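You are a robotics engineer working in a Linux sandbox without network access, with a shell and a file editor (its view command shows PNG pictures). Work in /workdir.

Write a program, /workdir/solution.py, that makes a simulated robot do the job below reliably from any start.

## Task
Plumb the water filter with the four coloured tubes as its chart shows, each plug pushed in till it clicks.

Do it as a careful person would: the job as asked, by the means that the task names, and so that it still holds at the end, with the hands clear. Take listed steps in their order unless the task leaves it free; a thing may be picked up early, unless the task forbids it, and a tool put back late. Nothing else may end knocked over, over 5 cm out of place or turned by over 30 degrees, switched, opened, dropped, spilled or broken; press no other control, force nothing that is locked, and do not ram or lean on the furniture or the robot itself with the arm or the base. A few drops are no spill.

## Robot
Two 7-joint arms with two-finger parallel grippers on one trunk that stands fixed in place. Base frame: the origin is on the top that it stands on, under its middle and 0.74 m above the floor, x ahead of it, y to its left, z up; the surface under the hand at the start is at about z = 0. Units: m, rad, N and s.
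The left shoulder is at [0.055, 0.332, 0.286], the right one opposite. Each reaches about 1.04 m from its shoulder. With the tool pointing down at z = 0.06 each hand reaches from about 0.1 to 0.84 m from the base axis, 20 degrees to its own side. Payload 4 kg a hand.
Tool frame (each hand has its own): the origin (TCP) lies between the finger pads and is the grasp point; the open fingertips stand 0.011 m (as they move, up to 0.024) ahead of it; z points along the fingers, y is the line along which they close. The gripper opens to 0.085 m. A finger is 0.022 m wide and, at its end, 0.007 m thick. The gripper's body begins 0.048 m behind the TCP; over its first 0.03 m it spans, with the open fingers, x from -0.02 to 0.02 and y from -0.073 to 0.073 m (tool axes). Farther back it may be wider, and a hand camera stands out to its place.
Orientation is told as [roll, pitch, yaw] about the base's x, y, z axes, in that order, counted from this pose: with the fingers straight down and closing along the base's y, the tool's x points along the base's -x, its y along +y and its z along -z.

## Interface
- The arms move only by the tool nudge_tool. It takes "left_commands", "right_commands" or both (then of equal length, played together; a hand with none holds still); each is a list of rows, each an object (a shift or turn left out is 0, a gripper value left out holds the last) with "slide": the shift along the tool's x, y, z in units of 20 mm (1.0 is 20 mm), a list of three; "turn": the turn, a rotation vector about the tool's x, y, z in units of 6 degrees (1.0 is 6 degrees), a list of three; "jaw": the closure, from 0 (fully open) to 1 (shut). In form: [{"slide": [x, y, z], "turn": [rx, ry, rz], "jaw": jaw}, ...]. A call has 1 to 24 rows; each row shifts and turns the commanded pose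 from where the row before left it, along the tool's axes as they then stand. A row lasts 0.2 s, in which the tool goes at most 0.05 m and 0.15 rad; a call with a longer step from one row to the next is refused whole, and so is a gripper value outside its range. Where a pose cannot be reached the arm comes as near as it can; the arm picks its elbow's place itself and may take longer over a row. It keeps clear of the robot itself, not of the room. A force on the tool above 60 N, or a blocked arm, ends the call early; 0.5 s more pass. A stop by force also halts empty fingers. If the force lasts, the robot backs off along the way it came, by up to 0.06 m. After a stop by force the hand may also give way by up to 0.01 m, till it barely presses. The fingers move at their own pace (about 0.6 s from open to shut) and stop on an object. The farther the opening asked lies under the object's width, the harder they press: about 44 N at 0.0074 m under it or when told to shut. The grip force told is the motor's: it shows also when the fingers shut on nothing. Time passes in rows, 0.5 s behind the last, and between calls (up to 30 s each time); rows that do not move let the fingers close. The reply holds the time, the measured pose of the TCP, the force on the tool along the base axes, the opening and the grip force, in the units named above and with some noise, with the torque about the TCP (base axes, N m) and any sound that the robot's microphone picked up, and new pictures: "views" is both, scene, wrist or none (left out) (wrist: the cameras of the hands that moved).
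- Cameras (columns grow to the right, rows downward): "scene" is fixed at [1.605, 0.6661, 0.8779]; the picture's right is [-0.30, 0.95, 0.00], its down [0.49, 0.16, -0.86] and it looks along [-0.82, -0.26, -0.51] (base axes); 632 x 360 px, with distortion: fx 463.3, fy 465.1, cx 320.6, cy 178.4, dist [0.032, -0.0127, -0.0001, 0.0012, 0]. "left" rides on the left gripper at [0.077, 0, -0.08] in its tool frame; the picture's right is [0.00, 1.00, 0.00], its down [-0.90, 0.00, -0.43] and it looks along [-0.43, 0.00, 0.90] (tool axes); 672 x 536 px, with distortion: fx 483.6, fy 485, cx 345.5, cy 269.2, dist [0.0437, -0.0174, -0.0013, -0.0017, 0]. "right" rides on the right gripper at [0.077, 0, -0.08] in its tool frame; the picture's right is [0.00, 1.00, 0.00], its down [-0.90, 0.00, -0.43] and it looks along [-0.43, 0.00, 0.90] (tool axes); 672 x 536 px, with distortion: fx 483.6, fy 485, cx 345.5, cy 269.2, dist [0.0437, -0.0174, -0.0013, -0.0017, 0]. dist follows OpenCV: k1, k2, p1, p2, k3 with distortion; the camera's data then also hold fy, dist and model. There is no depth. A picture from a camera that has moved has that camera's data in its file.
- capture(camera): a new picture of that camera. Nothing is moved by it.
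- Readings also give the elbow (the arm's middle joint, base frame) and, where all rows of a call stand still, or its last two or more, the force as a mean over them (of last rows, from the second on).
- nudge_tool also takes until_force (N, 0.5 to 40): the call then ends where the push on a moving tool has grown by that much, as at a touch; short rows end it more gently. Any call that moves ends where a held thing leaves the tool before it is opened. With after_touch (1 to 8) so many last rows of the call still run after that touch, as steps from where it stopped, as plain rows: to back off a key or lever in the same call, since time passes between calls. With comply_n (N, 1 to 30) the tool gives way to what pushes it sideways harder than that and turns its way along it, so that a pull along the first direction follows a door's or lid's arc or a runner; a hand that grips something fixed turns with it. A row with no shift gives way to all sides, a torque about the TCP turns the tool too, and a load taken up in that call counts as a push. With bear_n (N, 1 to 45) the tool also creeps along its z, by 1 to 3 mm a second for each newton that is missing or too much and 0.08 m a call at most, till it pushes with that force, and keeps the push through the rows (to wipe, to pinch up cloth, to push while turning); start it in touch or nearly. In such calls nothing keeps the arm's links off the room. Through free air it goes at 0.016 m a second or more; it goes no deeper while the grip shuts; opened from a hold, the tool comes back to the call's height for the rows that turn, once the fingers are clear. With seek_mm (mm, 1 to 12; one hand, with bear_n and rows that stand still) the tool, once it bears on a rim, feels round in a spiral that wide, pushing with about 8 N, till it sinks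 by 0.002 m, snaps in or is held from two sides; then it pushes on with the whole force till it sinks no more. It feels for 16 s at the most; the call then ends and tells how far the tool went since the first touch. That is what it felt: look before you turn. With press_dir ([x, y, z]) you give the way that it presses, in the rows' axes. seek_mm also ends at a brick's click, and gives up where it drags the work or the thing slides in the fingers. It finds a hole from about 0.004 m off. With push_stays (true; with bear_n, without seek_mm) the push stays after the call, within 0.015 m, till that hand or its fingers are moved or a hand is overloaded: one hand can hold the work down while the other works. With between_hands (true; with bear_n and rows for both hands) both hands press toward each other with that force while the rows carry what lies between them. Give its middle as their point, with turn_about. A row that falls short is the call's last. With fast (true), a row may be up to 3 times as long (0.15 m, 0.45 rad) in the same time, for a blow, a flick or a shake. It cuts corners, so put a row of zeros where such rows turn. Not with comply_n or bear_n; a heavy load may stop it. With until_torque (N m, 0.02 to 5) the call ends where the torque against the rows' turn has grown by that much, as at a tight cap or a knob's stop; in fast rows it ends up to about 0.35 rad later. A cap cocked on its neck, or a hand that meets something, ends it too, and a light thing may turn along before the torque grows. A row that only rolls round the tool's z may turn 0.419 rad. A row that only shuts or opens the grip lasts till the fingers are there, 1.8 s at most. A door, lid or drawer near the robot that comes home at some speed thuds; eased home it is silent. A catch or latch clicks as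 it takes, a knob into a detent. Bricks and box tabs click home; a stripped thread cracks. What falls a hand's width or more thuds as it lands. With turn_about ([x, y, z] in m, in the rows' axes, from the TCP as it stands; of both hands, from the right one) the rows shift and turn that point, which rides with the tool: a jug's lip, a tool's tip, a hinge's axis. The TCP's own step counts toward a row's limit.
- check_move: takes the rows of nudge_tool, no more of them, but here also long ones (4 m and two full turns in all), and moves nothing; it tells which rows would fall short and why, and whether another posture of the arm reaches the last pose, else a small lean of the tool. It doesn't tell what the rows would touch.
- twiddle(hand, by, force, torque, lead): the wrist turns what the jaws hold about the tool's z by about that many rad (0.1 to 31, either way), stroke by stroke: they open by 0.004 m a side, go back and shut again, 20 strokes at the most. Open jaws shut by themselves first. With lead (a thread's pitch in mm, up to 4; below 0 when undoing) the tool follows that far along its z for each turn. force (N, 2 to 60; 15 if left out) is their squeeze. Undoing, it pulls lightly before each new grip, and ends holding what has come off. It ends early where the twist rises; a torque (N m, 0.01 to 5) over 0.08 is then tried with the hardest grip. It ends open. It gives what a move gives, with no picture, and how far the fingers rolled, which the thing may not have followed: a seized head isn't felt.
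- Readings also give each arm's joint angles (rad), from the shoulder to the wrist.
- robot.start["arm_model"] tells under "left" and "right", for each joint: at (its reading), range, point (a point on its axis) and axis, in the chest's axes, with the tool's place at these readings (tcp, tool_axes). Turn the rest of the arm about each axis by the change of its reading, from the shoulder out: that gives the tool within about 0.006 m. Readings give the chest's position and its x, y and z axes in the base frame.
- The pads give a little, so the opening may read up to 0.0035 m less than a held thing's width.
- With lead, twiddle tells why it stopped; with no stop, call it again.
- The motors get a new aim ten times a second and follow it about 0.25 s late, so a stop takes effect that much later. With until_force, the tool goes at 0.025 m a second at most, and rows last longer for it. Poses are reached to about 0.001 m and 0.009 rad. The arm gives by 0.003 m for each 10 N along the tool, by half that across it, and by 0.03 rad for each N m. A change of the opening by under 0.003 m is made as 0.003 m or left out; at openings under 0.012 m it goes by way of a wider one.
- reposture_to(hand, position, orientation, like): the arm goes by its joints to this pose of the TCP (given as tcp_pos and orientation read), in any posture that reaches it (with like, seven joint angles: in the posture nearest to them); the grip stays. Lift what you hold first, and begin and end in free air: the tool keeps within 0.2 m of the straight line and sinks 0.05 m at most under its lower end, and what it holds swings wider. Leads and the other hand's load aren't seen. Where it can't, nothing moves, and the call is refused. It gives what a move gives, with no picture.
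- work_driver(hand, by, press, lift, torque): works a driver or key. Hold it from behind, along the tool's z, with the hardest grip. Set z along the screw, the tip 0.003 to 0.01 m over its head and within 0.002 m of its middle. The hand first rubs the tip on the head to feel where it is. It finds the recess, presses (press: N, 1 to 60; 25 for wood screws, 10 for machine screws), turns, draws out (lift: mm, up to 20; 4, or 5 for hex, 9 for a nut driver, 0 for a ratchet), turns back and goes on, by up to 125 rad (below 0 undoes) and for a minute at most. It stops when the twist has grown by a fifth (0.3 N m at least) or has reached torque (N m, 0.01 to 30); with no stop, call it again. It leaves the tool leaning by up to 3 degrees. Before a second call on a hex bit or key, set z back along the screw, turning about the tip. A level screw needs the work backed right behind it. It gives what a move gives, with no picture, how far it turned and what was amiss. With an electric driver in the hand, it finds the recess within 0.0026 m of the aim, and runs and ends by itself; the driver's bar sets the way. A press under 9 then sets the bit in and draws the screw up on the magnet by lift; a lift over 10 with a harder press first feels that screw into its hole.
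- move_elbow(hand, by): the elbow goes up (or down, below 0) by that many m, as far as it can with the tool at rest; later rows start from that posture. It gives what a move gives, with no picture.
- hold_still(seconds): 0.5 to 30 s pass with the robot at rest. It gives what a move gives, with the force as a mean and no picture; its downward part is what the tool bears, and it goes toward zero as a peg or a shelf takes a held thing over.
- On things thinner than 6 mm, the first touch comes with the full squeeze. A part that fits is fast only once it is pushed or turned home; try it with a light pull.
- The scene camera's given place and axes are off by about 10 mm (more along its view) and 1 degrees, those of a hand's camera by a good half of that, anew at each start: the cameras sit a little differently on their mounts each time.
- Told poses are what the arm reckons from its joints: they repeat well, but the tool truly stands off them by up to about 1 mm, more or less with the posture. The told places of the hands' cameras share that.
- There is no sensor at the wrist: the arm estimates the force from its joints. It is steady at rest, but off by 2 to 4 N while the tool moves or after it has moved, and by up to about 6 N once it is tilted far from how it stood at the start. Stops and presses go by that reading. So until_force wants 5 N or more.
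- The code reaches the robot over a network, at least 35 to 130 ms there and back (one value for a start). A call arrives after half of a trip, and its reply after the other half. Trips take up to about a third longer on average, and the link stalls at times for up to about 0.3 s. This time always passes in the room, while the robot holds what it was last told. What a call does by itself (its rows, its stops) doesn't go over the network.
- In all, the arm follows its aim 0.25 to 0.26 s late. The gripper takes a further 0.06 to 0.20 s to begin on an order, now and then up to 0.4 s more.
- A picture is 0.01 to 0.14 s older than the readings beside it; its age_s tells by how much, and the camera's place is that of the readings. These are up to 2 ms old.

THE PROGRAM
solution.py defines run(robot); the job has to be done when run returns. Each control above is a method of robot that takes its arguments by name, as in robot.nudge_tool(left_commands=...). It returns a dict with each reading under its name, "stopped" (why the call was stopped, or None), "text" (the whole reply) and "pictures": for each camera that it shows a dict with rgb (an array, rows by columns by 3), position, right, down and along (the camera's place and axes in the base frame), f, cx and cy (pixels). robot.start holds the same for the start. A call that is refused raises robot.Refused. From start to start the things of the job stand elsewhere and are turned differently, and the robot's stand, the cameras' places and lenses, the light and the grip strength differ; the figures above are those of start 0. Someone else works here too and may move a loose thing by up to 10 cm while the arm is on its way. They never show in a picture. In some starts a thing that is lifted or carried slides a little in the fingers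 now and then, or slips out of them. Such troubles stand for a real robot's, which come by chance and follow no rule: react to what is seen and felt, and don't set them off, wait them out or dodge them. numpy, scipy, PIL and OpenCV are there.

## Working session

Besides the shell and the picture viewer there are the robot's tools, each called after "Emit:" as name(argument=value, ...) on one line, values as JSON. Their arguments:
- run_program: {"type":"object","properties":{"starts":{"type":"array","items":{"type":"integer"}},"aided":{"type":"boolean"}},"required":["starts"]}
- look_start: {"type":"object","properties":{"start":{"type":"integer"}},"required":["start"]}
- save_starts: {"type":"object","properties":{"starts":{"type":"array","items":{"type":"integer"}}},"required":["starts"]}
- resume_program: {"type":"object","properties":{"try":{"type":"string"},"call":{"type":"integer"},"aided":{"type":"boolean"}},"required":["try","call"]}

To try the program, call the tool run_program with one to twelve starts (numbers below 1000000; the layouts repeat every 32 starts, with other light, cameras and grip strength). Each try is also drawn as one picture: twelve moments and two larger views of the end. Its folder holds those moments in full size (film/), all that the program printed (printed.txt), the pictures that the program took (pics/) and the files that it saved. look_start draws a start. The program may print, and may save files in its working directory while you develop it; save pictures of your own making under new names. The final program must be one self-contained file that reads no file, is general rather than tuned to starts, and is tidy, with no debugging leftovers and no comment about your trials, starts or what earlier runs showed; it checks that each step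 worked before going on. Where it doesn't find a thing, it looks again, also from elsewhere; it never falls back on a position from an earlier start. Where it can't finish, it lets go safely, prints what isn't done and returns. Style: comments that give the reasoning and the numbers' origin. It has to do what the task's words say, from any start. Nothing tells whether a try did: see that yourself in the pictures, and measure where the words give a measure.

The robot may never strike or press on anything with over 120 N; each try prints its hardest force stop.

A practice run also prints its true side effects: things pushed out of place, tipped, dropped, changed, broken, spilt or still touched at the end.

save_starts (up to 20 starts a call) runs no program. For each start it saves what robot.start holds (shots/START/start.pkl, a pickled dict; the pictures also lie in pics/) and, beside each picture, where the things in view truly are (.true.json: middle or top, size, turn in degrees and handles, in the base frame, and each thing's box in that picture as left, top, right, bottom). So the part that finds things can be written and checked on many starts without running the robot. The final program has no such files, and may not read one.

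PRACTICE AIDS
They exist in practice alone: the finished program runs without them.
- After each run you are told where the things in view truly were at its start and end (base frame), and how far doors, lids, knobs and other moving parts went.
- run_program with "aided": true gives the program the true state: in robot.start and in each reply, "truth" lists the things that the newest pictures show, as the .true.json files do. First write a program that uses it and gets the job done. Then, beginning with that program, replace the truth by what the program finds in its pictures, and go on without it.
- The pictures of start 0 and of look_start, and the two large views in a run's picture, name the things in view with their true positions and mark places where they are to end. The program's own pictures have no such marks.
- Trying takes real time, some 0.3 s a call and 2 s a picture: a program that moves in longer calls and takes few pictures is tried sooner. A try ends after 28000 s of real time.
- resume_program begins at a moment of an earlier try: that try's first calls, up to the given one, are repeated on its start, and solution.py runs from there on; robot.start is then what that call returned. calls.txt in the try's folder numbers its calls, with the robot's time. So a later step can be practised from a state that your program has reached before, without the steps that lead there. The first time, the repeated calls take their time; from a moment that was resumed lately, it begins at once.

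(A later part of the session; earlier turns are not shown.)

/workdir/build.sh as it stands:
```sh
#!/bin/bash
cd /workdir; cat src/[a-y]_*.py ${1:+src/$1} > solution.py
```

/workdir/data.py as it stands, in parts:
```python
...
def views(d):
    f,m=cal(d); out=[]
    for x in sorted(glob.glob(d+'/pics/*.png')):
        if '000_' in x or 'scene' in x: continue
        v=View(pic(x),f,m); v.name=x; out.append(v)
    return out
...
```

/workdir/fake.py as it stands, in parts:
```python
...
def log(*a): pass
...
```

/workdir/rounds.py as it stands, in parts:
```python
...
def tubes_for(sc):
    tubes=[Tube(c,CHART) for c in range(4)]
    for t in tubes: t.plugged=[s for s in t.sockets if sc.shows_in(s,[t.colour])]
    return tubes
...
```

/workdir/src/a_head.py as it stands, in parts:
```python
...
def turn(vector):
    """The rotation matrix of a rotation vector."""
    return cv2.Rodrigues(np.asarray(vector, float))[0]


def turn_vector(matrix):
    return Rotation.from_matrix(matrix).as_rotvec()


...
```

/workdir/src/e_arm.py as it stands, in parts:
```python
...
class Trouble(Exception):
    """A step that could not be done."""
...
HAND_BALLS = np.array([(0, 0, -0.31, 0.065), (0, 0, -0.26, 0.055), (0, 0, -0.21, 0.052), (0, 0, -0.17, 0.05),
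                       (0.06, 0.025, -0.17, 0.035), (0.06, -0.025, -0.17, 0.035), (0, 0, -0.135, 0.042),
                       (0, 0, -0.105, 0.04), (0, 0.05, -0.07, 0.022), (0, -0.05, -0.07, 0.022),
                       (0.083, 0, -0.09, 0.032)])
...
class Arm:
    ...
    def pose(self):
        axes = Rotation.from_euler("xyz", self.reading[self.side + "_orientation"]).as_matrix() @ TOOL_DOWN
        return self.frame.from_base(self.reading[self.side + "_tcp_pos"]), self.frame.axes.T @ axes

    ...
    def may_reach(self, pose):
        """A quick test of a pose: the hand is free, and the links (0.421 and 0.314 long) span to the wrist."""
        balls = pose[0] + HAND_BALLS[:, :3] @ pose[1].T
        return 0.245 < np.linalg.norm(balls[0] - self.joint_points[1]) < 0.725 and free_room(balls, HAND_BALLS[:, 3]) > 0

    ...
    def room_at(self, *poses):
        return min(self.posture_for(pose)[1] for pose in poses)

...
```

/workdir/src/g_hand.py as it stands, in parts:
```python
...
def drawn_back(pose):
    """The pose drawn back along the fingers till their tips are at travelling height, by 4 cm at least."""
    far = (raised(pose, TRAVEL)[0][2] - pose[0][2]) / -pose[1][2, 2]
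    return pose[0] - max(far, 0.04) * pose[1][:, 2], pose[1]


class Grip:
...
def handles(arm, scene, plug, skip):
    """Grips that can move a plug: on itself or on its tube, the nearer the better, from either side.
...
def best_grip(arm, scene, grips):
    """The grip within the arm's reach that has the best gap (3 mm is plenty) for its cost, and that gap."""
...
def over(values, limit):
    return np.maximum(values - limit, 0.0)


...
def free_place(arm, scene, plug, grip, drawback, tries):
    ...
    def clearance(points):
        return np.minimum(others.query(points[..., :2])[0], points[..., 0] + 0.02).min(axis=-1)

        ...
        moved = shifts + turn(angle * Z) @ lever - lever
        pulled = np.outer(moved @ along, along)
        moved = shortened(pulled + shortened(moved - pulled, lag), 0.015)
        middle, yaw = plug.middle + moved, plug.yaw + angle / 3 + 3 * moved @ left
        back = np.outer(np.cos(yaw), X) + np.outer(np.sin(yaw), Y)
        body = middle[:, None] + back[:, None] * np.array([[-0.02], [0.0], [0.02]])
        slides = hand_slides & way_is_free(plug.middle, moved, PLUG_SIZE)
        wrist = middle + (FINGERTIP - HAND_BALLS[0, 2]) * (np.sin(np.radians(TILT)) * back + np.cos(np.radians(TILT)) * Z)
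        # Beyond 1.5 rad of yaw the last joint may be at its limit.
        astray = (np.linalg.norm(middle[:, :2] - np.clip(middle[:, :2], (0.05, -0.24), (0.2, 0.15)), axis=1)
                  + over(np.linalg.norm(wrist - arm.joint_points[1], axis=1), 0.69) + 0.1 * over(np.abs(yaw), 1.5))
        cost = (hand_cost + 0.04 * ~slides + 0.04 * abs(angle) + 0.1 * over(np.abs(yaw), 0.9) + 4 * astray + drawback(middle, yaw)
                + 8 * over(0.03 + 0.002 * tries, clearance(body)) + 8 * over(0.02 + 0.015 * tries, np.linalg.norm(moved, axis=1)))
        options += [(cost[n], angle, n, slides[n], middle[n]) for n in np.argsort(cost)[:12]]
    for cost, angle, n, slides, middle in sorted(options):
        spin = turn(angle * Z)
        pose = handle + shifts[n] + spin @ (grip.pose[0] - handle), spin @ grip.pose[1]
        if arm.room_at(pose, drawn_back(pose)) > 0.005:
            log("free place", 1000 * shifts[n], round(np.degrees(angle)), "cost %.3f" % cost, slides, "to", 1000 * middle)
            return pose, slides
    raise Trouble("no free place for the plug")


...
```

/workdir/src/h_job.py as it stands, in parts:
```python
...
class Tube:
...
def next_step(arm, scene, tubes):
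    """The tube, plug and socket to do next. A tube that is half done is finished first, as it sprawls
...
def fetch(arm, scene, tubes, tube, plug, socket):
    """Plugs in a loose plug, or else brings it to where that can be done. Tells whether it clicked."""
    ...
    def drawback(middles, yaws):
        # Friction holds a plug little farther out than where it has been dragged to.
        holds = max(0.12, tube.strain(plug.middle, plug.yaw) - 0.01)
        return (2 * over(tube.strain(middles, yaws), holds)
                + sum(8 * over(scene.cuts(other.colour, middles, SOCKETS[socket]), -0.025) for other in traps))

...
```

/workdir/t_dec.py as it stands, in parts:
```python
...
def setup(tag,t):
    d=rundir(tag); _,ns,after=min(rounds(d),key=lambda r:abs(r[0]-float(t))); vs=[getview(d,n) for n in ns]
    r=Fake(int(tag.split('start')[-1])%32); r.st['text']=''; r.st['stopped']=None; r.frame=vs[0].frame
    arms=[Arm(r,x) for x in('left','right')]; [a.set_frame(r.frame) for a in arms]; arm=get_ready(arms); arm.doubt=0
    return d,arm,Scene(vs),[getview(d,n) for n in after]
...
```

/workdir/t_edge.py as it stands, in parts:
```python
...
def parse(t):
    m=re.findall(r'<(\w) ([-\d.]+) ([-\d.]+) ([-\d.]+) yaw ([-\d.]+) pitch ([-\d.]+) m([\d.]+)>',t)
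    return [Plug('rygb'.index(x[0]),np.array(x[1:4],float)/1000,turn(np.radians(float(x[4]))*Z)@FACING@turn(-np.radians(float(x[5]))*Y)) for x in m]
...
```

View /workdir/v/a.png

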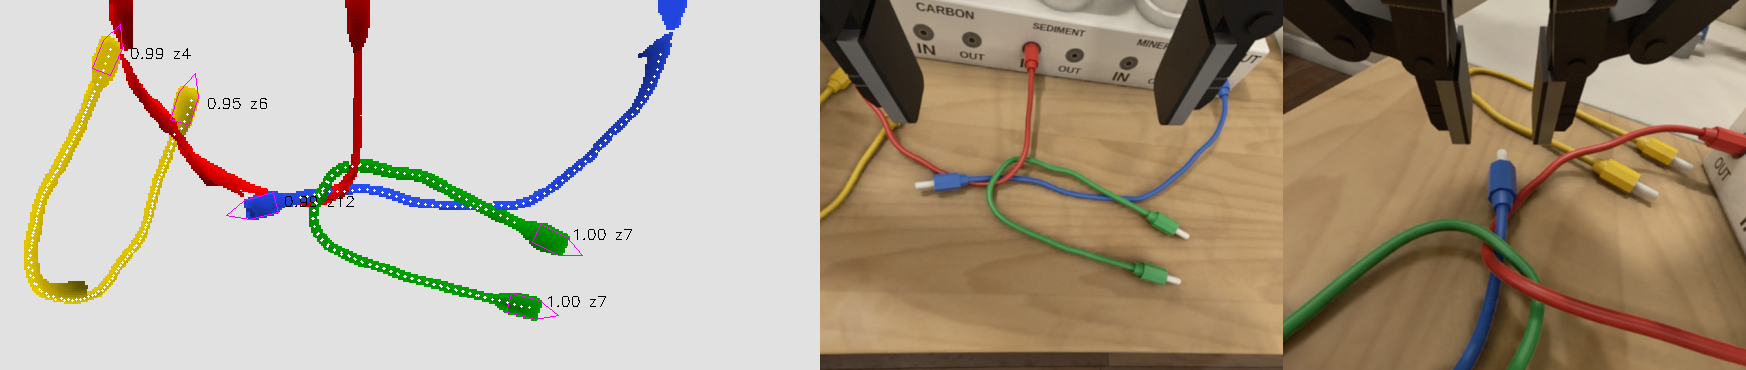

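```bash
cd /workdir && cat > t_h.py <<'E'
from t_dec import *
d,arm,sc,after=setup('022_start87','205'); tubes=tubes_for(sc)
tube,plug,socket=next_step(arm,sc,tubes)
G=handles(arm,sc,plug,9)
for thing,group in itertools.groupby(G,lambda g:g.thing):
    g,gap=best_grip(arm,sc,list(group))
    print((1000*thing.middle).round(),round(np.degrees(thing.yaw)),g and g.lean,'gap %.1f'%(1000*gap),g and 'cost %.1f room %.1f'%(1000*g.cost,1000*arm.room_at(g.pose,drawn_back(g.pose))))
E
python t_h.py
```

```text
  rank <b 165.1 -102.9 12.4 yaw 104.2 pitch 5.5 m0.99> 6 now 2.50 later 3.10 gap 3.6
[152. -18.   3.] 86 (0, 0, False) gap -4.2 cost 0.2 room 38.7
[153. -12.   3.] 81 (0, -12, True) gap -1.4 cost 3.1 room 26.2
[154.  -6.   3.] 76 (0, 12, False) gap -1.7 cost 2.2 room 20.2
[155.  -1.   3.] 73 (0, 12, False) gap -1.6 cost 2.3 room 21.9
[158.   5.   3.] 72 (0, 12, False) gap -1.0 cost 2.4 room 22.4
[160.  11.   3.] 73 (0, 12, False) gap 0.2 cost 2.6 room 63.5
[161.  17.   3.] 75 (0, 12, False) gap 1.5 cost 2.8 room 60.7
[163.  22.   3.] 79 (0, 12, False) gap 0.9 cost 3.9 room 54.5
[164.  28.   3.] 82 (np.float64(-26.0), np.float64(3.0), False) gap -0.1 cost 4.3 room 32.6
[164.  34.   3.] 84 (np.float64(34.0), np.float64(-3.0), True) gap -0.6 cost 5.2 room 21.9
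[165.  40.   3.] 86 (np.float64(-34.0), np.float64(2.0), False) gap -2.8 cost 5.1 room 60.9
[165.  46.   3.] 87 (np.float64(-34.0), np.float64(2.0), False) gap -4.4 cost 5.3 room 60.2
[165.  52.   3.] 87 (np.float64(-34.0), np.float64(2.0), False) gap -6.7 cost 5.4 room 56.7
[165.  58.   3.] 86 (np.float64(-34.0), np.float64(2.0), False) gap -9.3 cost 5.5 room 40.9
[166.  64.   3.] 85 (0, 12, False) gap -9.6 cost 5.0 room 21.9
[167.  70.   3.] 94 (0, 0, False) gap -10.3 cost 2.2 room 54.0
[167.  76.   3.] 93 (0, 0, False) gap -10.3 cost 2.3 room 53.5
[164.  83.   3.] 94 (0, -12, False) gap -9.5 cost 5.5 room 57.9
[165.  89.   3.] 97 (0, -12, False) gap -8.2 cost 5.7 room 59.0
[165.  95.   3.] 93 (0, -12, False) gap -6.5 cost 5.8 room 47.7
[164. 101.   3.] 100 (0, -12, False) gap -3.9 cost 5.9 room 49.0
[163. 107.   3.] 107 (0, 12, True) gap -1.3 cost 5.0 room 15.2
[161. 113.   3.] 113 (0, 0, True) gap -0.2 cost 2.3 room 33.7
[158. 118.   3.] 117 (0, 0, True) gap 2.3 cost 2.4 room 32.0
[155. 123.   3.] 121 (0, 0, True) gap 4.1 cost 2.6 room 29.4
[152. 129.   3.] 124 (0, 0, True) gap 4.1 cost 2.8 room 30.8
[148. 133.   3.] 126 (0, 0, True) gap 3.9 cost 2.9 room 36.0
[145. 138.   4.] 129 (0, 0, True) gap 4.1 cost 2.7 room 38.4
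[141. 143.   5.] 130 (0, 0, True) gap 4.3 cost 2.2 room 41.2
[137. 147.   6.] 130 (0, 0, True) gap 4.4 cost 2.1 room 42.3
[133. 152.   8.] 130 (0, 0, True) gap 4.4 cost 2.0 room 41.0
[129. 156.   9.] 132 (0, 0, True) gap 3.9 cost 1.9 room 39.4
[125. 161.  11.] 134 (0, 0, True) gap 3.6 cost 2.0 room 34.0
[121. 165.  12.] 137 (0, 0, True) gap 4.0 cost 2.1 room 29.4
[117. 169.  13.] 138 (0, 0, True) gap 4.4 cost 2.3 room 22.3
[112. 173.  14.] 138 (0, 0, True) gap 4.5 cost 2.5 room 19.0
[108. 177.  15.] 136 (0, 0, True) gap 4.5 cost 2.6 room 19.5
[103. 181.  16.] 134 (0, 0, True) gap 4.5 cost 2.8 room 18.8
[100. 185.  18.] 134 (0, 0, True) gap 4.6 cost 2.9 room 20.0
[ 96. 190.  19.] 134 (0, 0, True) gap 4.4 cost 3.0 room 16.5
```

```bash
cd /workdir && python - <<'E'
s=open('src/g_hand.py').read()
old=s[s.index("        # Beyond 1.5 rad of yaw the last joint"):s.index("        options += [(cost[n], angle")]
new='''        holding_wrist = handle + shifts + turn(angle * Z) @ (grip.pose[0] + grip.pose[1] @ HAND_BALLS[0, :3] - handle)
        too_far = over(np.linalg.norm([wrist, holding_wrist] - arm.joint_points[1], axis=2), [[0.69], [0.71]]).sum(axis=0)
        # Beyond 1.5 rad of yaw the last joint may be at its limit.
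        astray = (np.linalg.norm(middle[:, :2] - np.clip(middle[:, :2], (0.05, -0.24), (0.2, 0.15)), axis=1)
                  + too_far + 0.1 * over(np.abs(yaw), 1.5))
        cost = (hand_cost + 0.04 * ~slides + 0.04 * abs(angle) + 0.1 * over(np.abs(yaw), 0.9) + 4 * astray + drawback(middle, yaw)
                + 8 * over(0.03 + 0.002 * tries, clearance(body)) + 8 * over(0.02 + 0.015 * tries, np.linalg.norm(moved, axis=1)))
'''
s=s.replace(old,new)
s=s.replace("for n in np.argsort(cost)[:12]]","for n in np.argsort(cost)[:40]]")
open('src/g_hand.py','w').write(s)
E
python t_dec.py 022_start87 205 2>&1 | cut -c1-200
```

```text
  rank <b 165.1 -102.9 12.4 yaw 104.2 pitch 5.5 m0.99> 6 now 2.50 later 3.10 gap 3.6
==> 022_start87 205 <b 165.1 -102.9 12.4 yaw 104.2 pitch 5.5 m0.99> 6 3.7 s
TRAP red [5, 6]
handle <b 129.2 156.5 9.1 yaw 131.7 pitch -13.6 m0.00> 0.006 (0, 0, True) sink 5.7 gap 3.9
TROUBLE no free place for the plug
7.9 s
```

```bash
cd /workdir && cat > t_h.py <<'E'
from t_dec import *
d,arm,sc,after=setup('022_start87','205'); tubes=tubes_for(sc)
tube,plug,socket=next_step(arm,sc,tubes)
fake.look_closer=lambda a,s,p,g:p; fake.hover=lambda a,g:sc.views[-1]; fake.take=stop; fake.plug_in=stop
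ra=arm.room_at; seen=[]
fp=fake.free_place
def fp2(*a):
    def r(*p):
        x=ra(*p); seen.append((p[0],x)); return x
    arm.room_at=r
    return fp(*a)
fake.free_place=fp2
try: fetch(arm,sc,tubes,tube,plug,socket)
except Exception as e: print(repr(e))
for p,x in seen[::10]: print((1000*p[0]).round(), round(np.degrees(np.arctan2(p[1][1,0],p[1][0,0]))), '%.3f'%x, np.linalg.norm(p[0]+p[1]@HAND_BALLS[0,:3]-arm.joint_points[1]))
E
python t_h.py
```

```text
  rank <b 165.1 -102.9 12.4 yaw 104.2 pitch 5.5 m0.99> 6 now 2.50 later 3.10 gap 3.6
TRAP red [5, 6]
handle <b 129.2 156.5 9.1 yaw 131.7 pitch -13.6 m0.00> 0.006 (0, 0, True) sink 5.7 gap 3.9
Trouble('no free place for the plug')
[ 19. 192.  27.] -93 -1.000 0.59268690223206
[109. 252.  27.] -93 -0.018 0.6862903326783939
[ 99. 242.  27.] -93 -0.026 0.6727484615278801
[ 69. 232.  27.] -93 -1.000 0.6500701291196297
[ 60. 292.  27.] -78 -0.062 0.7097362701194924
[ 40. 292.  27.] -78 -1.000 0.7015158000846531
[ 90. 282.  27.] -78 -0.043 0.7140666876874412
[  0. 282.  27.] -78 -1.000 0.6771898074902505
[ 11. 303.  27.] -63 -1.000 0.7125860574108172
[  1. 293.  27.] -63 -1.000 0.6995911039791212
[ 61. 243.  27.] -63 -1.000 0.6795394964947454
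[ 91. 263.  27.] -63 -0.033 0.7114480226927434
[ 52. 263.  27.] -48 -1.000 0.7103648874237514
[ 12. 263.  27.] -48 -1.000 0.6929316650939817
[ 12. 333.  27.] -48 -1.000 0.7571191737797931
[ 12. 293.  27.] -48 -1.000 0.7203080194189411
[  2. 293.  27.] -48 -1.000 0.7163990840590022
[ 33. 264.  27.] -33 -1.000 0.7209244230456104
[ 63. 264.  27.] -33 -1.000 0.7346913314571731
[ 53. 274.  27.] -33 -1.000 0.7388464024548504
[ 23. 284.  27.] -33 -1.000 0.7346135771997347
[  3. 324.  27.] -33 -1.000 0.7632216427298687
[ 73. 245.  27.] -18 -1.000 0.7422274744461751
[  4. 276.  27.] -3 -1.000 0.7570929311511219
[ 83. 235.  27.] -18 -1.000 0.7386411468412679
[ 14. 176.  27.] -3 -1.000 0.6713339001637086
[ 64. 186.  27.] -3 -0.033 0.7044902215992599
[ 64. 196.  27.] -3 -1.000 0.7130705470701841
```

```bash
cd /workdir && python - <<'E'
s=open('src/g_hand.py').read()
old=s[s.index("        holding_wrist = handle"):s.index("        options += [(cost[n], angle")]
new='''        # Beyond 1.5 rad of yaw the last joint may be at its limit.
        astray = (np.linalg.norm(middle[:, :2] - np.clip(middle[:, :2], (0.05, -0.24), (0.2, 0.15)), axis=1)
                  + over(np.linalg.norm(wrist - arm.joint_points[1], axis=1), 0.69) + 0.1 * over(np.abs(yaw), 1.5))
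        cost = (hand_cost + 0.04 * ~slides + 0.04 * abs(angle) + 0.1 * over(np.abs(yaw), 0.9) + 4 * astray + drawback(middle, yaw)
                + 8 * over(0.03 + 0.002 * tries, clearance(body)) + 8 * over(0.02 + 0.015 * tries, np.linalg.norm(moved, axis=1)))
        spin = turn(angle * Z)
        poses = [(handle + shift + spin @ (grip.pose[0] - handle), spin @ grip.pose[1]) for shift in shifts]
        options += itertools.islice(((cost[n], poses[n], slides[n], middle[n]) for n in np.argsort(cost) if arm.may_reach(poses[n])), 60)
    for cost, pose, slides, middle in sorted(options, key=lambda option: option[0]):
        if arm.room_at(pose, drawn_back(pose)) > 0.005:
            log("free place", 1000 * (pose[0] - grip.pose[0]), np.degrees(turn_vector(pose[1] @ grip.pose[1].T)), "cost %.3f" % cost, slides, "to", 1000 * middle)
            return pose, slides
'''
i=s.index("        holding_wrist = handle"); j=s.index('    raise Trouble("no free place for the plug")')
s=s[:i]+new+s[j:]
open('src/g_hand.py','w').write(s)
E
python t_dec.py 022_start87 205 2>&1 | cut -c1-200
```

```text
  rank <b 165.1 -102.9 12.4 yaw 104.2 pitch 5.5 m0.99> 6 now 2.50 later 3.10 gap 3.6
==> 022_start87 205 <b 165.1 -102.9 12.4 yaw 104.2 pitch 5.5 m0.99> 6 3.6 s
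TRAP red [5, 6]
handle <b 129.2 156.5 9.1 yaw 131.7 pitch -13.6 m0.00> 0.006 (0, 0, True) sink 5.7 gap 3.9
free place [-12.0, 68.99, 0.0] [0.0, -0.0, -30.0] cost 0.501 False to [139.42, -1.53, 12.39]
8.4 s
```

```bash
cd /workdir && ./build.sh z_try.py && python -c "import ast;ast.parse(open('solution.py').read())"
```

```text
(no output)
```

Emit:
run_program(starts=[119,107,109,122,97,124,112,114,113,121,111,151])

```text
start 119: the program ran to its end; ended at 701 s after 439 calls; force stops 2, the hardest at 73 N; side effects: none; picture: runs/023_start119/film.png
truly, at the start (base frame, m): red tube middle [0.721, 0.38, 0.006]; red tube plug middle [0.609, 0.416, 0.008], turned 52.0 degrees; red tube plug middle [0.649, 0.474, 0.008], turned 57.0 degrees; yellow tube middle [0.472, 0.195, 0.004]; yellow tube plug middle [0.392, 0.284, 0.008], turned 22.0 degrees; yellow tube plug middle [0.466, 0.314, 0.008], turned 22.0 degrees; green tube middle [0.766, 0.436, 0.006]; green tube plug middle [0.718, 0.551, 0.008], turned 7.0 degrees; green tube plug middle [0.802, 0.548, 0.008], turned 3.0 degrees; blue tube middle [0.677, 0.344, 0.006]; blue tube plug middle [0.57, 0.401, 0.008], turned 44.0 degrees; blue tube plug middle [0.631, 0.452, 0.008], turned 43.0 degrees
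truly, at the end (base frame, m): red tube middle [0.516, 0.309, 0.021]; red tube plug middle [0.375, 0.314, 0.04], turned 46.0 degrees; yellow tube middle [0.55, 0.338, 0.045]; yellow tube plug middle [0.425, 0.362, 0.04], turned 45.0 degrees; green tube middle [0.601, 0.392, 0.027]; green tube plug middle [0.593, 0.533, 0.04], turned 45.0 degrees; blue tube middle [0.733, 0.516, 0.023]; blue tube plug middle [0.63, 0.569, 0.04], turned 44.0 degrees; blue tube plug middle [0.678, 0.618, 0.04], turned 45.0 degrees; chrome dome cover middle [0.86, 0.705, 0.016], turned 45.0 degrees; new cartridge middle [0.939, 0.655, 0.039], turned 45.0 degrees; worn cartridge middle [0.826, 0.782, 0.039], turned 45.0 degrees; brass ring nut middle [1.037, 0.663, 0.008], turned 45.0 degrees
All eight plugs are home.

start 107: the program ran to its end; ended at 643 s after 428 calls; force stops 0; side effects: none; picture: runs/023_start107/film.png
truly, at the start (base frame, m): red tube middle [0.672, 0.386, 0.006]; red tube plug middle [0.579, 0.461, 0.008], turned 32.0 degrees; red tube plug middle [0.647, 0.503, 0.008], turned 32.0 degrees; yellow tube middle [0.508, 0.208, 0.004]; yellow tube plug middle [0.404, 0.266, 0.008], turned 41.0 degrees; yellow tube plug middle [0.464, 0.319, 0.008], turned 41.0 degrees; green tube middle [0.762, 0.473, 0.004]; green tube plug middle [0.666, 0.546, 0.008], turned 33.0 degrees; green tube plug middle [0.733, 0.59, 0.008], turned 33.0 degrees; blue tube middle [0.694, 0.313, 0.004]; blue tube plug middle [0.586, 0.366, 0.008], turned 44.0 degrees; blue tube plug middle [0.644, 0.422, 0.008], turned 44.0 degrees
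truly, at the end (base frame, m): red tube middle [0.502, 0.314, 0.031]; red tube plug middle [0.508, 0.448, 0.04], turned 44.0 degrees; red tube plug middle [0.375, 0.315, 0.04], turned 46.0 degrees; yellow tube middle [0.559, 0.349, 0.023]; yellow tube plug middle [0.423, 0.363, 0.04], turned 45.0 degrees; yellow tube plug middle [0.545, 0.485, 0.04], turned 45.0 degrees; green tube middle [0.6, 0.39, 0.034]; green tube plug middle [0.46, 0.4, 0.04], turned 46.0 degrees; green tube plug middle [0.593, 0.533, 0.04], turned 45.0 degrees; blue tube middle [0.733, 0.516, 0.023]; blue tube plug middle [0.63, 0.57, 0.04], turned 45.0 degrees; blue tube plug middle [0.678, 0.618, 0.04], turned 45.0 degrees
All eight plugs are home.

start 109: the program ran to its end; ended at 584 s after 397 calls; force stops 0; side effects: none; picture: runs/023_start109/film.png
truly, at the start (base frame, m): red tube middle [0.683, 0.365, 0.004]; red tube plug middle [0.588, 0.438, 0.008], turned 33.0 degrees; red tube plug middle [0.655, 0.481, 0.008], turned 33.0 degrees; yellow tube middle [0.607, 0.202, 0.006]; yellow tube plug middle [0.519, 0.277, 0.008], turned 30.0 degrees; yellow tube plug middle [0.565, 0.312, 0.008], turned 39.0 degrees; green tube middle [0.76, 0.466, 0.004]; green tube plug middle [0.671, 0.546, 0.008], turned 29.0 degrees; green tube plug middle [0.741, 0.584, 0.008], turned 29.0 degrees; blue tube middle [0.521, 0.267, 0.004]; blue tube plug middle [0.437, 0.352, 0.008], turned 25.0 degrees; blue tube plug middle [0.51, 0.386, 0.008], turned 25.0 degrees
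truly, at the end (base frame, m): red tube middle [0.516, 0.307, 0.025]; red tube plug middle [0.375, 0.315, 0.04], turned 46.0 degrees; red tube plug middle [0.508, 0.448, 0.04], turned 45.0 degrees; yellow tube middle [0.56, 0.35, 0.025]; yellow tube plug middle [0.545, 0.485, 0.04], turned -136.0 degrees; yellow tube plug middle [0.423, 0.363, 0.04], turned -135.0 degrees; green tube middle [0.6, 0.391, 0.028]; green tube plug middle [0.46, 0.4, 0.04], turned 45.0 degrees; green tube plug middle [0.593, 0.533, 0.04], turned 45.0 degrees; blue tube middle [0.733, 0.516, 0.023]; blue tube plug middle [0.629, 0.57, 0.04], turned 44.0 degrees; blue tube plug middle [0.678, 0.618, 0.04], turned 45.0 degrees
All eight plugs are home.

start 122: the program ran to its end; ended at 577 s after 362 calls; force stops 0; side effects: none; picture: runs/023_start122/film.png
truly, at the start (base frame, m): red tube middle [0.432, -0.719, 0.004]; red tube plug middle [0.449, -0.6, 0.008], turned -28.0 degrees; red tube plug middle [0.52, -0.637, 0.008], turned -28.0 degrees; yellow tube middle [0.228, -0.522, 0.004]; yellow tube plug middle [0.258, -0.406, 0.008], turned -34.0 degrees; yellow tube plug middle [0.324, -0.452, 0.008], turned -34.0 degrees; green tube middle [0.602, -0.782, 0.004]; green tube plug middle [0.617, -0.663, 0.008], turned -27.0 degrees; green tube plug middle [0.689, -0.699, 0.008], turned -27.0 degrees; blue tube middle [0.34, -0.563, 0.004]; blue tube plug middle [0.389, -0.454, 0.008], turned -44.0 degrees; blue tube plug middle [0.447, -0.51, 0.008], turned -44.0 degrees
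truly, at the end (base frame, m): red tube middle [0.343, -0.479, 0.022]; red tube plug middle [0.35, -0.339, 0.04], turned -45.0 degrees; red tube plug middle [0.483, -0.473, 0.04], turned -45.0 degrees; yellow tube middle [0.384, -0.524, 0.023]; yellow tube plug middle [0.399, -0.388, 0.04], turned -45.0 degrees; yellow tube plug middle [0.52, -0.509, 0.04], turned -46.0 degrees; green tube middle [0.427, -0.565, 0.026]; green tube plug middle [0.435, -0.425, 0.04], turned -45.0 degrees; green tube plug middle [0.568, -0.558, 0.04], turned -45.0 degrees; blue tube middle [0.552, -0.698, 0.023]; blue tube plug middle [0.605, -0.594, 0.04], turned -45.0 degrees; blue tube plug middle [0.654, -0.643, 0.04], turned -45.0 degrees
All eight plugs are home.

start 97: the program ran to its end; ended at 628 s after 425 calls; force stops 0; side effects: none; picture: runs/023_start97/film.png
truly, at the start (base frame, m): red tube middle [0.652, 0.287, 0.004]; red tube plug middle [0.557, 0.363, 0.008], turned 34.0 degrees; red tube plug middle [0.631, 0.404, 0.008], turned 29.0 degrees; yellow tube middle [0.501, 0.205, 0.004]; yellow tube plug middle [0.39, 0.249, 0.008], turned 49.0 degrees; yellow tube plug middle [0.443, 0.309, 0.008], turned 49.0 degrees; green tube middle [0.756, 0.376, 0.004]; green tube plug middle [0.656, 0.443, 0.008], turned 36.0 degrees; green tube plug middle [0.721, 0.491, 0.008], turned 36.0 degrees; blue tube middle [0.626, 0.309, 0.009]; blue tube plug middle [0.506, 0.306, 0.008], turned 69.0 degrees; blue tube plug middle [0.538, 0.397, 0.008], turned 64.0 degrees
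truly, at the end (base frame, m): red tube middle [0.515, 0.307, 0.025]; red tube plug middle [0.375, 0.314, 0.04], turned 45.0 degrees; red tube plug middle [0.508, 0.448, 0.04], turned 44.0 degrees; yellow tube middle [0.559, 0.349, 0.022]; yellow tube plug middle [0.423, 0.363, 0.04], turned 46.0 degrees; yellow tube plug middle [0.545, 0.485, 0.04], turned 44.0 degrees; green tube middle [0.6, 0.391, 0.028]; green tube plug middle [0.46, 0.4, 0.04], turned 45.0 degrees; green tube plug middle [0.593, 0.533, 0.04], turned 45.0 degrees; blue tube middle [0.734, 0.517, 0.025]; blue tube plug middle [0.63, 0.569, 0.04], turned 44.0 degrees; blue tube plug middle [0.678, 0.618, 0.04], turned 44.0 degrees
All eight plugs are home.

start 124: the program ran to its end; ended at 543 s after 365 calls; force stops 0; side effects: none; picture: runs/023_start124/film.png
truly, at the start (base frame, m): red tube middle [0.755, 0.437, 0.004]; red tube plug middle [0.635, 0.423, 0.008], turned 78.0 degrees; red tube plug middle [0.653, 0.492, 0.008], turned 83.0 degrees; yellow tube middle [0.549, 0.253, 0.004]; yellow tube plug middle [0.429, 0.239, 0.008], turned 78.0 degrees; yellow tube plug middle [0.449, 0.315, 0.008], turned 79.0 degrees; green tube middle [0.847, 0.559, 0.007]; green tube plug middle [0.745, 0.609, 0.008], turned -104.0 degrees; green tube plug middle [0.771, 0.628, 0.01], turned -146.0 degrees; blue tube middle [0.667, 0.274, 0.006]; blue tube plug middle [0.564, 0.321, 0.008], turned 44.0 degrees; blue tube plug middle [0.6, 0.376, 0.008], turned 50.0 degrees
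truly, at the end (base frame, m): red tube middle [0.515, 0.307, 0.024]; red tube plug middle [0.375, 0.314, 0.04], turned 45.0 degrees; red tube plug middle [0.508, 0.448, 0.04], turned 45.0 degrees; yellow tube middle [0.559, 0.349, 0.025]; yellow tube plug middle [0.423, 0.363, 0.04], turned 45.0 degrees; yellow tube plug middle [0.545, 0.485, 0.04], turned 44.0 degrees; green tube middle [0.6, 0.391, 0.027]; green tube plug middle [0.46, 0.4, 0.04], turned 45.0 degrees; green tube plug middle [0.593, 0.533, 0.04], turned 45.0 degrees; blue tube middle [0.733, 0.516, 0.022]; blue tube plug middle [0.63, 0.569, 0.04], turned 44.0 degrees; blue tube plug middle [0.679, 0.618, 0.04], turned 44.0 degrees
All eight plugs are home.

start 112: the program ran to its end; ended at 602 s after 380 calls; force stops 0; side effects: none; picture: runs/023_start112/film.png
truly, at the start (base frame, m): red tube middle [0.467, -0.626, 0.004]; red tube plug middle [0.497, -0.511, 0.008], turned -34.0 degrees; red tube plug middle [0.563, -0.555, 0.008], turned -34.0 degrees; yellow tube middle [0.315, -0.432, 0.004]; yellow tube plug middle [0.323, -0.313, 0.008], turned -23.0 degrees; yellow tube plug middle [0.396, -0.345, 0.008], turned -23.0 degrees; green tube middle [0.402, -0.748, 0.003]; green tube plug middle [0.439, -0.634, 0.008], turned -38.0 degrees; green tube plug middle [0.504, -0.684, 0.008], turned -38.0 degrees; blue tube middle [0.343, -0.571, 0.004]; blue tube plug middle [0.381, -0.458, 0.008], turned -38.0 degrees; blue tube plug middle [0.444, -0.507, 0.008], turned -38.0 degrees
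truly, at the end (base frame, m): red tube middle [0.382, -0.429, 0.025]; red tube plug middle [0.385, -0.304, 0.04], turned -44.0 degrees; red tube plug middle [0.518, -0.438, 0.04], turned -44.0 degrees; yellow tube middle [0.419, -0.489, 0.027]; yellow tube plug middle [0.434, -0.353, 0.04], turned -44.0 degrees; yellow tube plug middle [0.555, -0.474, 0.04], turned -45.0 degrees; green tube middle [0.458, -0.523, 0.024]; green tube plug middle [0.603, -0.522, 0.04], turned -45.0 degrees; blue tube middle [0.587, -0.662, 0.023]; blue tube plug middle [0.64, -0.559, 0.04], turned -45.0 degrees; blue tube plug middle [0.689, -0.608, 0.04], turned -45.0 degrees; chrome dome cover middle [0.776, -0.79, 0.016], turned -45.0 degrees; new cartridge middle [0.725, -0.868, 0.039], turned -45.0 degrees; worn cartridge middle [0.853, -0.755, 0.039], turned -45.0 degrees; brass ring nut middle [0.733, -0.967, 0.008], turned -45.0 degrees
All eight plugs are home.

start 114: the program ran to its end; ended at 533 s after 365 calls; force stops 0; side effects: none; picture: runs/023_start114/film.png
truly, at the start (base frame, m): red tube middle [0.672, 0.414, 0.004]; red tube plug middle [0.557, 0.447, 0.008], turned 54.0 degrees; red tube plug middle [0.604, 0.512, 0.008], turned 54.0 degrees; yellow tube middle [0.516, 0.145, 0.004]; yellow tube plug middle [0.429, 0.228, 0.008], turned 27.0 degrees; yellow tube plug middle [0.501, 0.264, 0.008], turned 27.0 degrees; green tube middle [0.786, 0.471, 0.004]; green tube plug middle [0.708, 0.562, 0.008], turned 21.0 degrees; green tube plug middle [0.782, 0.591, 0.008], turned 21.0 degrees; blue tube middle [0.702, 0.346, 0.006]; blue tube plug middle [0.592, 0.39, 0.008], turned 48.0 degrees; blue tube plug middle [0.642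, 0.45, 0.008], turned 49.0 degrees
truly, at the end (base frame, m): red tube middle [0.517, 0.31, 0.023]; red tube plug middle [0.508, 0.448, 0.04], turned 45.0 degrees; yellow tube middle [0.559, 0.348, 0.026]; green tube middle [0.6, 0.392, 0.024]; green tube plug middle [0.593, 0.533, 0.04], turned 44.0 degrees; blue tube middle [0.733, 0.516, 0.023]; blue tube plug middle [0.63, 0.57, 0.04], turned 45.0 degrees; blue tube plug middle [0.678, 0.618, 0.04], turned 45.0 degrees; chrome dome cover middle [0.86, 0.705, 0.016], turned 45.0 degrees; new cartridge middle [0.939, 0.655, 0.039], turned 45.0 degrees; worn cartridge middle [0.826, 0.782, 0.039], turned 45.0 degrees; brass ring nut middle [1.037, 0.663, 0.008], turned 45.0 degrees
All eight plugs are home.

start 113: the program ran to its end; ended at 606 s after 373 calls; force stops 0; side effects: none; picture: runs/023_start113/film.png
truly, at the start (base frame, m): red tube middle [0.705, 0.375, 0.007]; red tube plug middle [0.704, 0.492, 0.008], turned -16.0 degrees; red tube plug middle [0.726, 0.477, 0.008], turned 11.0 degrees; yellow tube middle [0.58, 0.154, 0.004]; yellow tube plug middle [0.478, 0.215, 0.008], turned 40.0 degrees; yellow tube plug middle [0.539, 0.266, 0.008], turned 40.0 degrees; green tube middle [0.782, 0.452, 0.004]; green tube plug middle [0.715, 0.552, 0.008], turned 17.0 degrees; green tube plug middle [0.792, 0.57, 0.008], turned 13.0 degrees; blue tube middle [0.665, 0.378, 0.004]; blue tube plug middle [0.552, 0.413, 0.008], turned 52.0 degrees; blue tube plug middle [0.598, 0.48, 0.008], turned 52.0 degrees
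truly, at the end (base frame, m): red tube middle [0.515, 0.307, 0.025]; red tube plug middle [0.374, 0.314, 0.04], turned 45.0 degrees; red tube plug middle [0.508, 0.448, 0.04], turned 44.0 degrees; yellow tube middle [0.558, 0.349, 0.022]; yellow tube plug middle [0.423, 0.363, 0.04], turned 45.0 degrees; yellow tube plug middle [0.545, 0.484, 0.04], turned 44.0 degrees; green tube middle [0.591, 0.397, 0.042]; green tube plug middle [0.593, 0.533, 0.04], turned 44.0 degrees; green tube plug middle [0.46, 0.4, 0.04], turned 46.0 degrees; blue tube middle [0.733, 0.516, 0.023]; blue tube plug middle [0.63, 0.57, 0.04], turned 45.0 degrees; blue tube plug middle [0.678, 0.618, 0.04], turned 45.0 degrees
All eight plugs are home.

start 121: the program ran to its end; ended at 721 s after 478 calls; force stops 0; side effects: none; picture: runs/023_start121/film.png
truly, at the start (base frame, m): red tube middle [0.436, -0.609, 0.006]; red tube plug middle [0.503, -0.529, 0.01], turned 153.0 degrees; red tube plug middle [0.535, -0.561, 0.008], turned 104.0 degrees; yellow tube middle [0.272, -0.442, 0.004]; yellow tube plug middle [0.318, -0.333, 0.008], turned -42.0 degrees; yellow tube plug middle [0.377, -0.385, 0.008], turned -43.0 degrees; green tube middle [0.544, -0.689, 0.004]; green tube plug middle [0.641, -0.618, 0.008], turned -73.0 degrees; green tube plug middle [0.664, -0.695, 0.008], turned -73.0 degrees; blue tube middle [0.366, -0.497, 0.004]; blue tube plug middle [0.446, -0.404, 0.008], turned -58.0 degrees; blue tube plug middle [0.48, -0.476, 0.008], turned -59.0 degrees
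truly, at the end (base frame, m): red tube middle [0.38, -0.447, 0.032]; red tube plug middle [0.519, -0.437, 0.04], turned 135.0 degrees; red tube plug middle [0.385, -0.304, 0.04], turned 135.0 degrees; yellow tube middle [0.42, -0.488, 0.022]; yellow tube plug middle [0.434, -0.353, 0.04], turned -44.0 degrees; yellow tube plug middle [0.555, -0.474, 0.04], turned -45.0 degrees; green tube middle [0.462, -0.529, 0.025]; green tube plug middle [0.471, -0.389, 0.04], turned -45.0 degrees; green tube plug middle [0.603, -0.522, 0.04], turned -46.0 degrees; blue tube middle [0.587, -0.662, 0.023]; blue tube plug middle [0.64, -0.559, 0.04], turned -45.0 degrees; blue tube plug middle [0.689, -0.608, 0.04], turned -46.0 degrees
All eight plugs are home.

start 111: the program ran to its end; ended at 602 s after 385 calls; force stops 0; side effects: none; picture: runs/023_start111/film.png
truly, at the start (base frame, m): red tube middle [0.74, 0.403, 0.004]; red tube plug middle [0.621, 0.418, 0.008], turned 63.0 degrees; red tube plug middle [0.657, 0.49, 0.008], turned 63.0 degrees; yellow tube middle [0.623, 0.195, 0.005]; yellow tube plug middle [0.512, 0.244, 0.008], turned 47.0 degrees; yellow tube plug middle [0.57, 0.3, 0.008], turned 47.0 degrees; green tube middle [0.815, 0.366, 0.005]; green tube plug middle [0.698, 0.397, 0.008], turned 54.0 degrees; green tube plug middle [0.758, 0.478, 0.008], turned 45.0 degrees; blue tube middle [0.572, 0.263, 0.004]; blue tube plug middle [0.478, 0.337, 0.008], turned 32.0 degrees; blue tube plug middle [0.547, 0.379, 0.008], turned 32.0 degrees
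truly, at the end (base frame, m): red tube middle [0.515, 0.307, 0.026]; red tube plug middle [0.374, 0.314, 0.04], turned 45.0 degrees; red tube plug middle [0.508, 0.448, 0.04], turned 44.0 degrees; yellow tube middle [0.561, 0.351, 0.024]; yellow tube plug middle [0.423, 0.363, 0.04], turned 46.0 degrees; yellow tube plug middle [0.545, 0.485, 0.04], turned 45.0 degrees; green tube middle [0.597, 0.39, 0.024]; green tube plug middle [0.46, 0.4, 0.04], turned 46.0 degrees; green tube plug middle [0.593, 0.533, 0.04], turned 45.0 degrees; blue tube middle [0.716, 0.503, 0.025]; blue tube plug middle [0.63, 0.569, 0.04], turned 45.0 degrees; blue tube plug middle [0.679, 0.618, 0.04], turned 44.0 degrees
All eight plugs are home.

start 151: the program ran to its end; ended at 724 s after 489 calls; force stops 1, the hardest at 71 N; side effects: none; picture: runs/023_start151/film.png
truly, at the start (base frame, m): red tube middle [0.721, 0.38, 0.006]; red tube plug middle [0.609, 0.416, 0.008], turned 52.0 degrees; red tube plug middle [0.649, 0.473, 0.008], turned 57.0 degrees; yellow tube middle [0.472, 0.194, 0.004]; yellow tube plug middle [0.392, 0.283, 0.008], turned 22.0 degrees; yellow tube plug middle [0.466, 0.314, 0.008], turned 22.0 degrees; green tube middle [0.766, 0.436, 0.006]; green tube plug middle [0.718, 0.55, 0.008], turned 7.0 degrees; green tube plug middle [0.802, 0.547, 0.008], turned 3.0 degrees; blue tube middle [0.677, 0.343, 0.006]; blue tube plug middle [0.57, 0.401, 0.008], turned 44.0 degrees; blue tube plug middle [0.631, 0.452, 0.008], turned 43.0 degrees
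truly, at the end (base frame, m): red tube middle [0.517, 0.31, 0.021]; red tube plug middle [0.375, 0.314, 0.04], turned 46.0 degrees; red tube plug middle [0.508, 0.448, 0.04], turned 44.0 degrees; yellow tube middle [0.552, 0.339, 0.043]; yellow tube plug middle [0.425, 0.362, 0.04], turned 45.0 degrees; yellow tube plug middle [0.546, 0.483, 0.04], turned 44.0 degrees; green tube middle [0.6, 0.391, 0.026]; green tube plug middle [0.46, 0.4, 0.04], turned 45.0 degrees; green tube plug middle [0.593, 0.532, 0.04], turned 44.0 degrees; blue tube middle [0.733, 0.516, 0.023]; blue tube plug middle [0.63, 0.57, 0.04], turned 45.0 degrees; blue tube plug middle [0.678, 0.618, 0.04], turned 45.0 degrees; chrome dome cover middle [0.861, 0.705, 0.016], turned 45.0 degrees; new cartridge middle [0.939, 0.655, 0.039], turned 45.0 degrees; worn cartridge middle [0.826, 0.782, 0.039], turned 45.0 degrees; brass ring nut middle [1.037, 0.663, 0.008], turned 45.0 degrees
All eight plugs are home.
```

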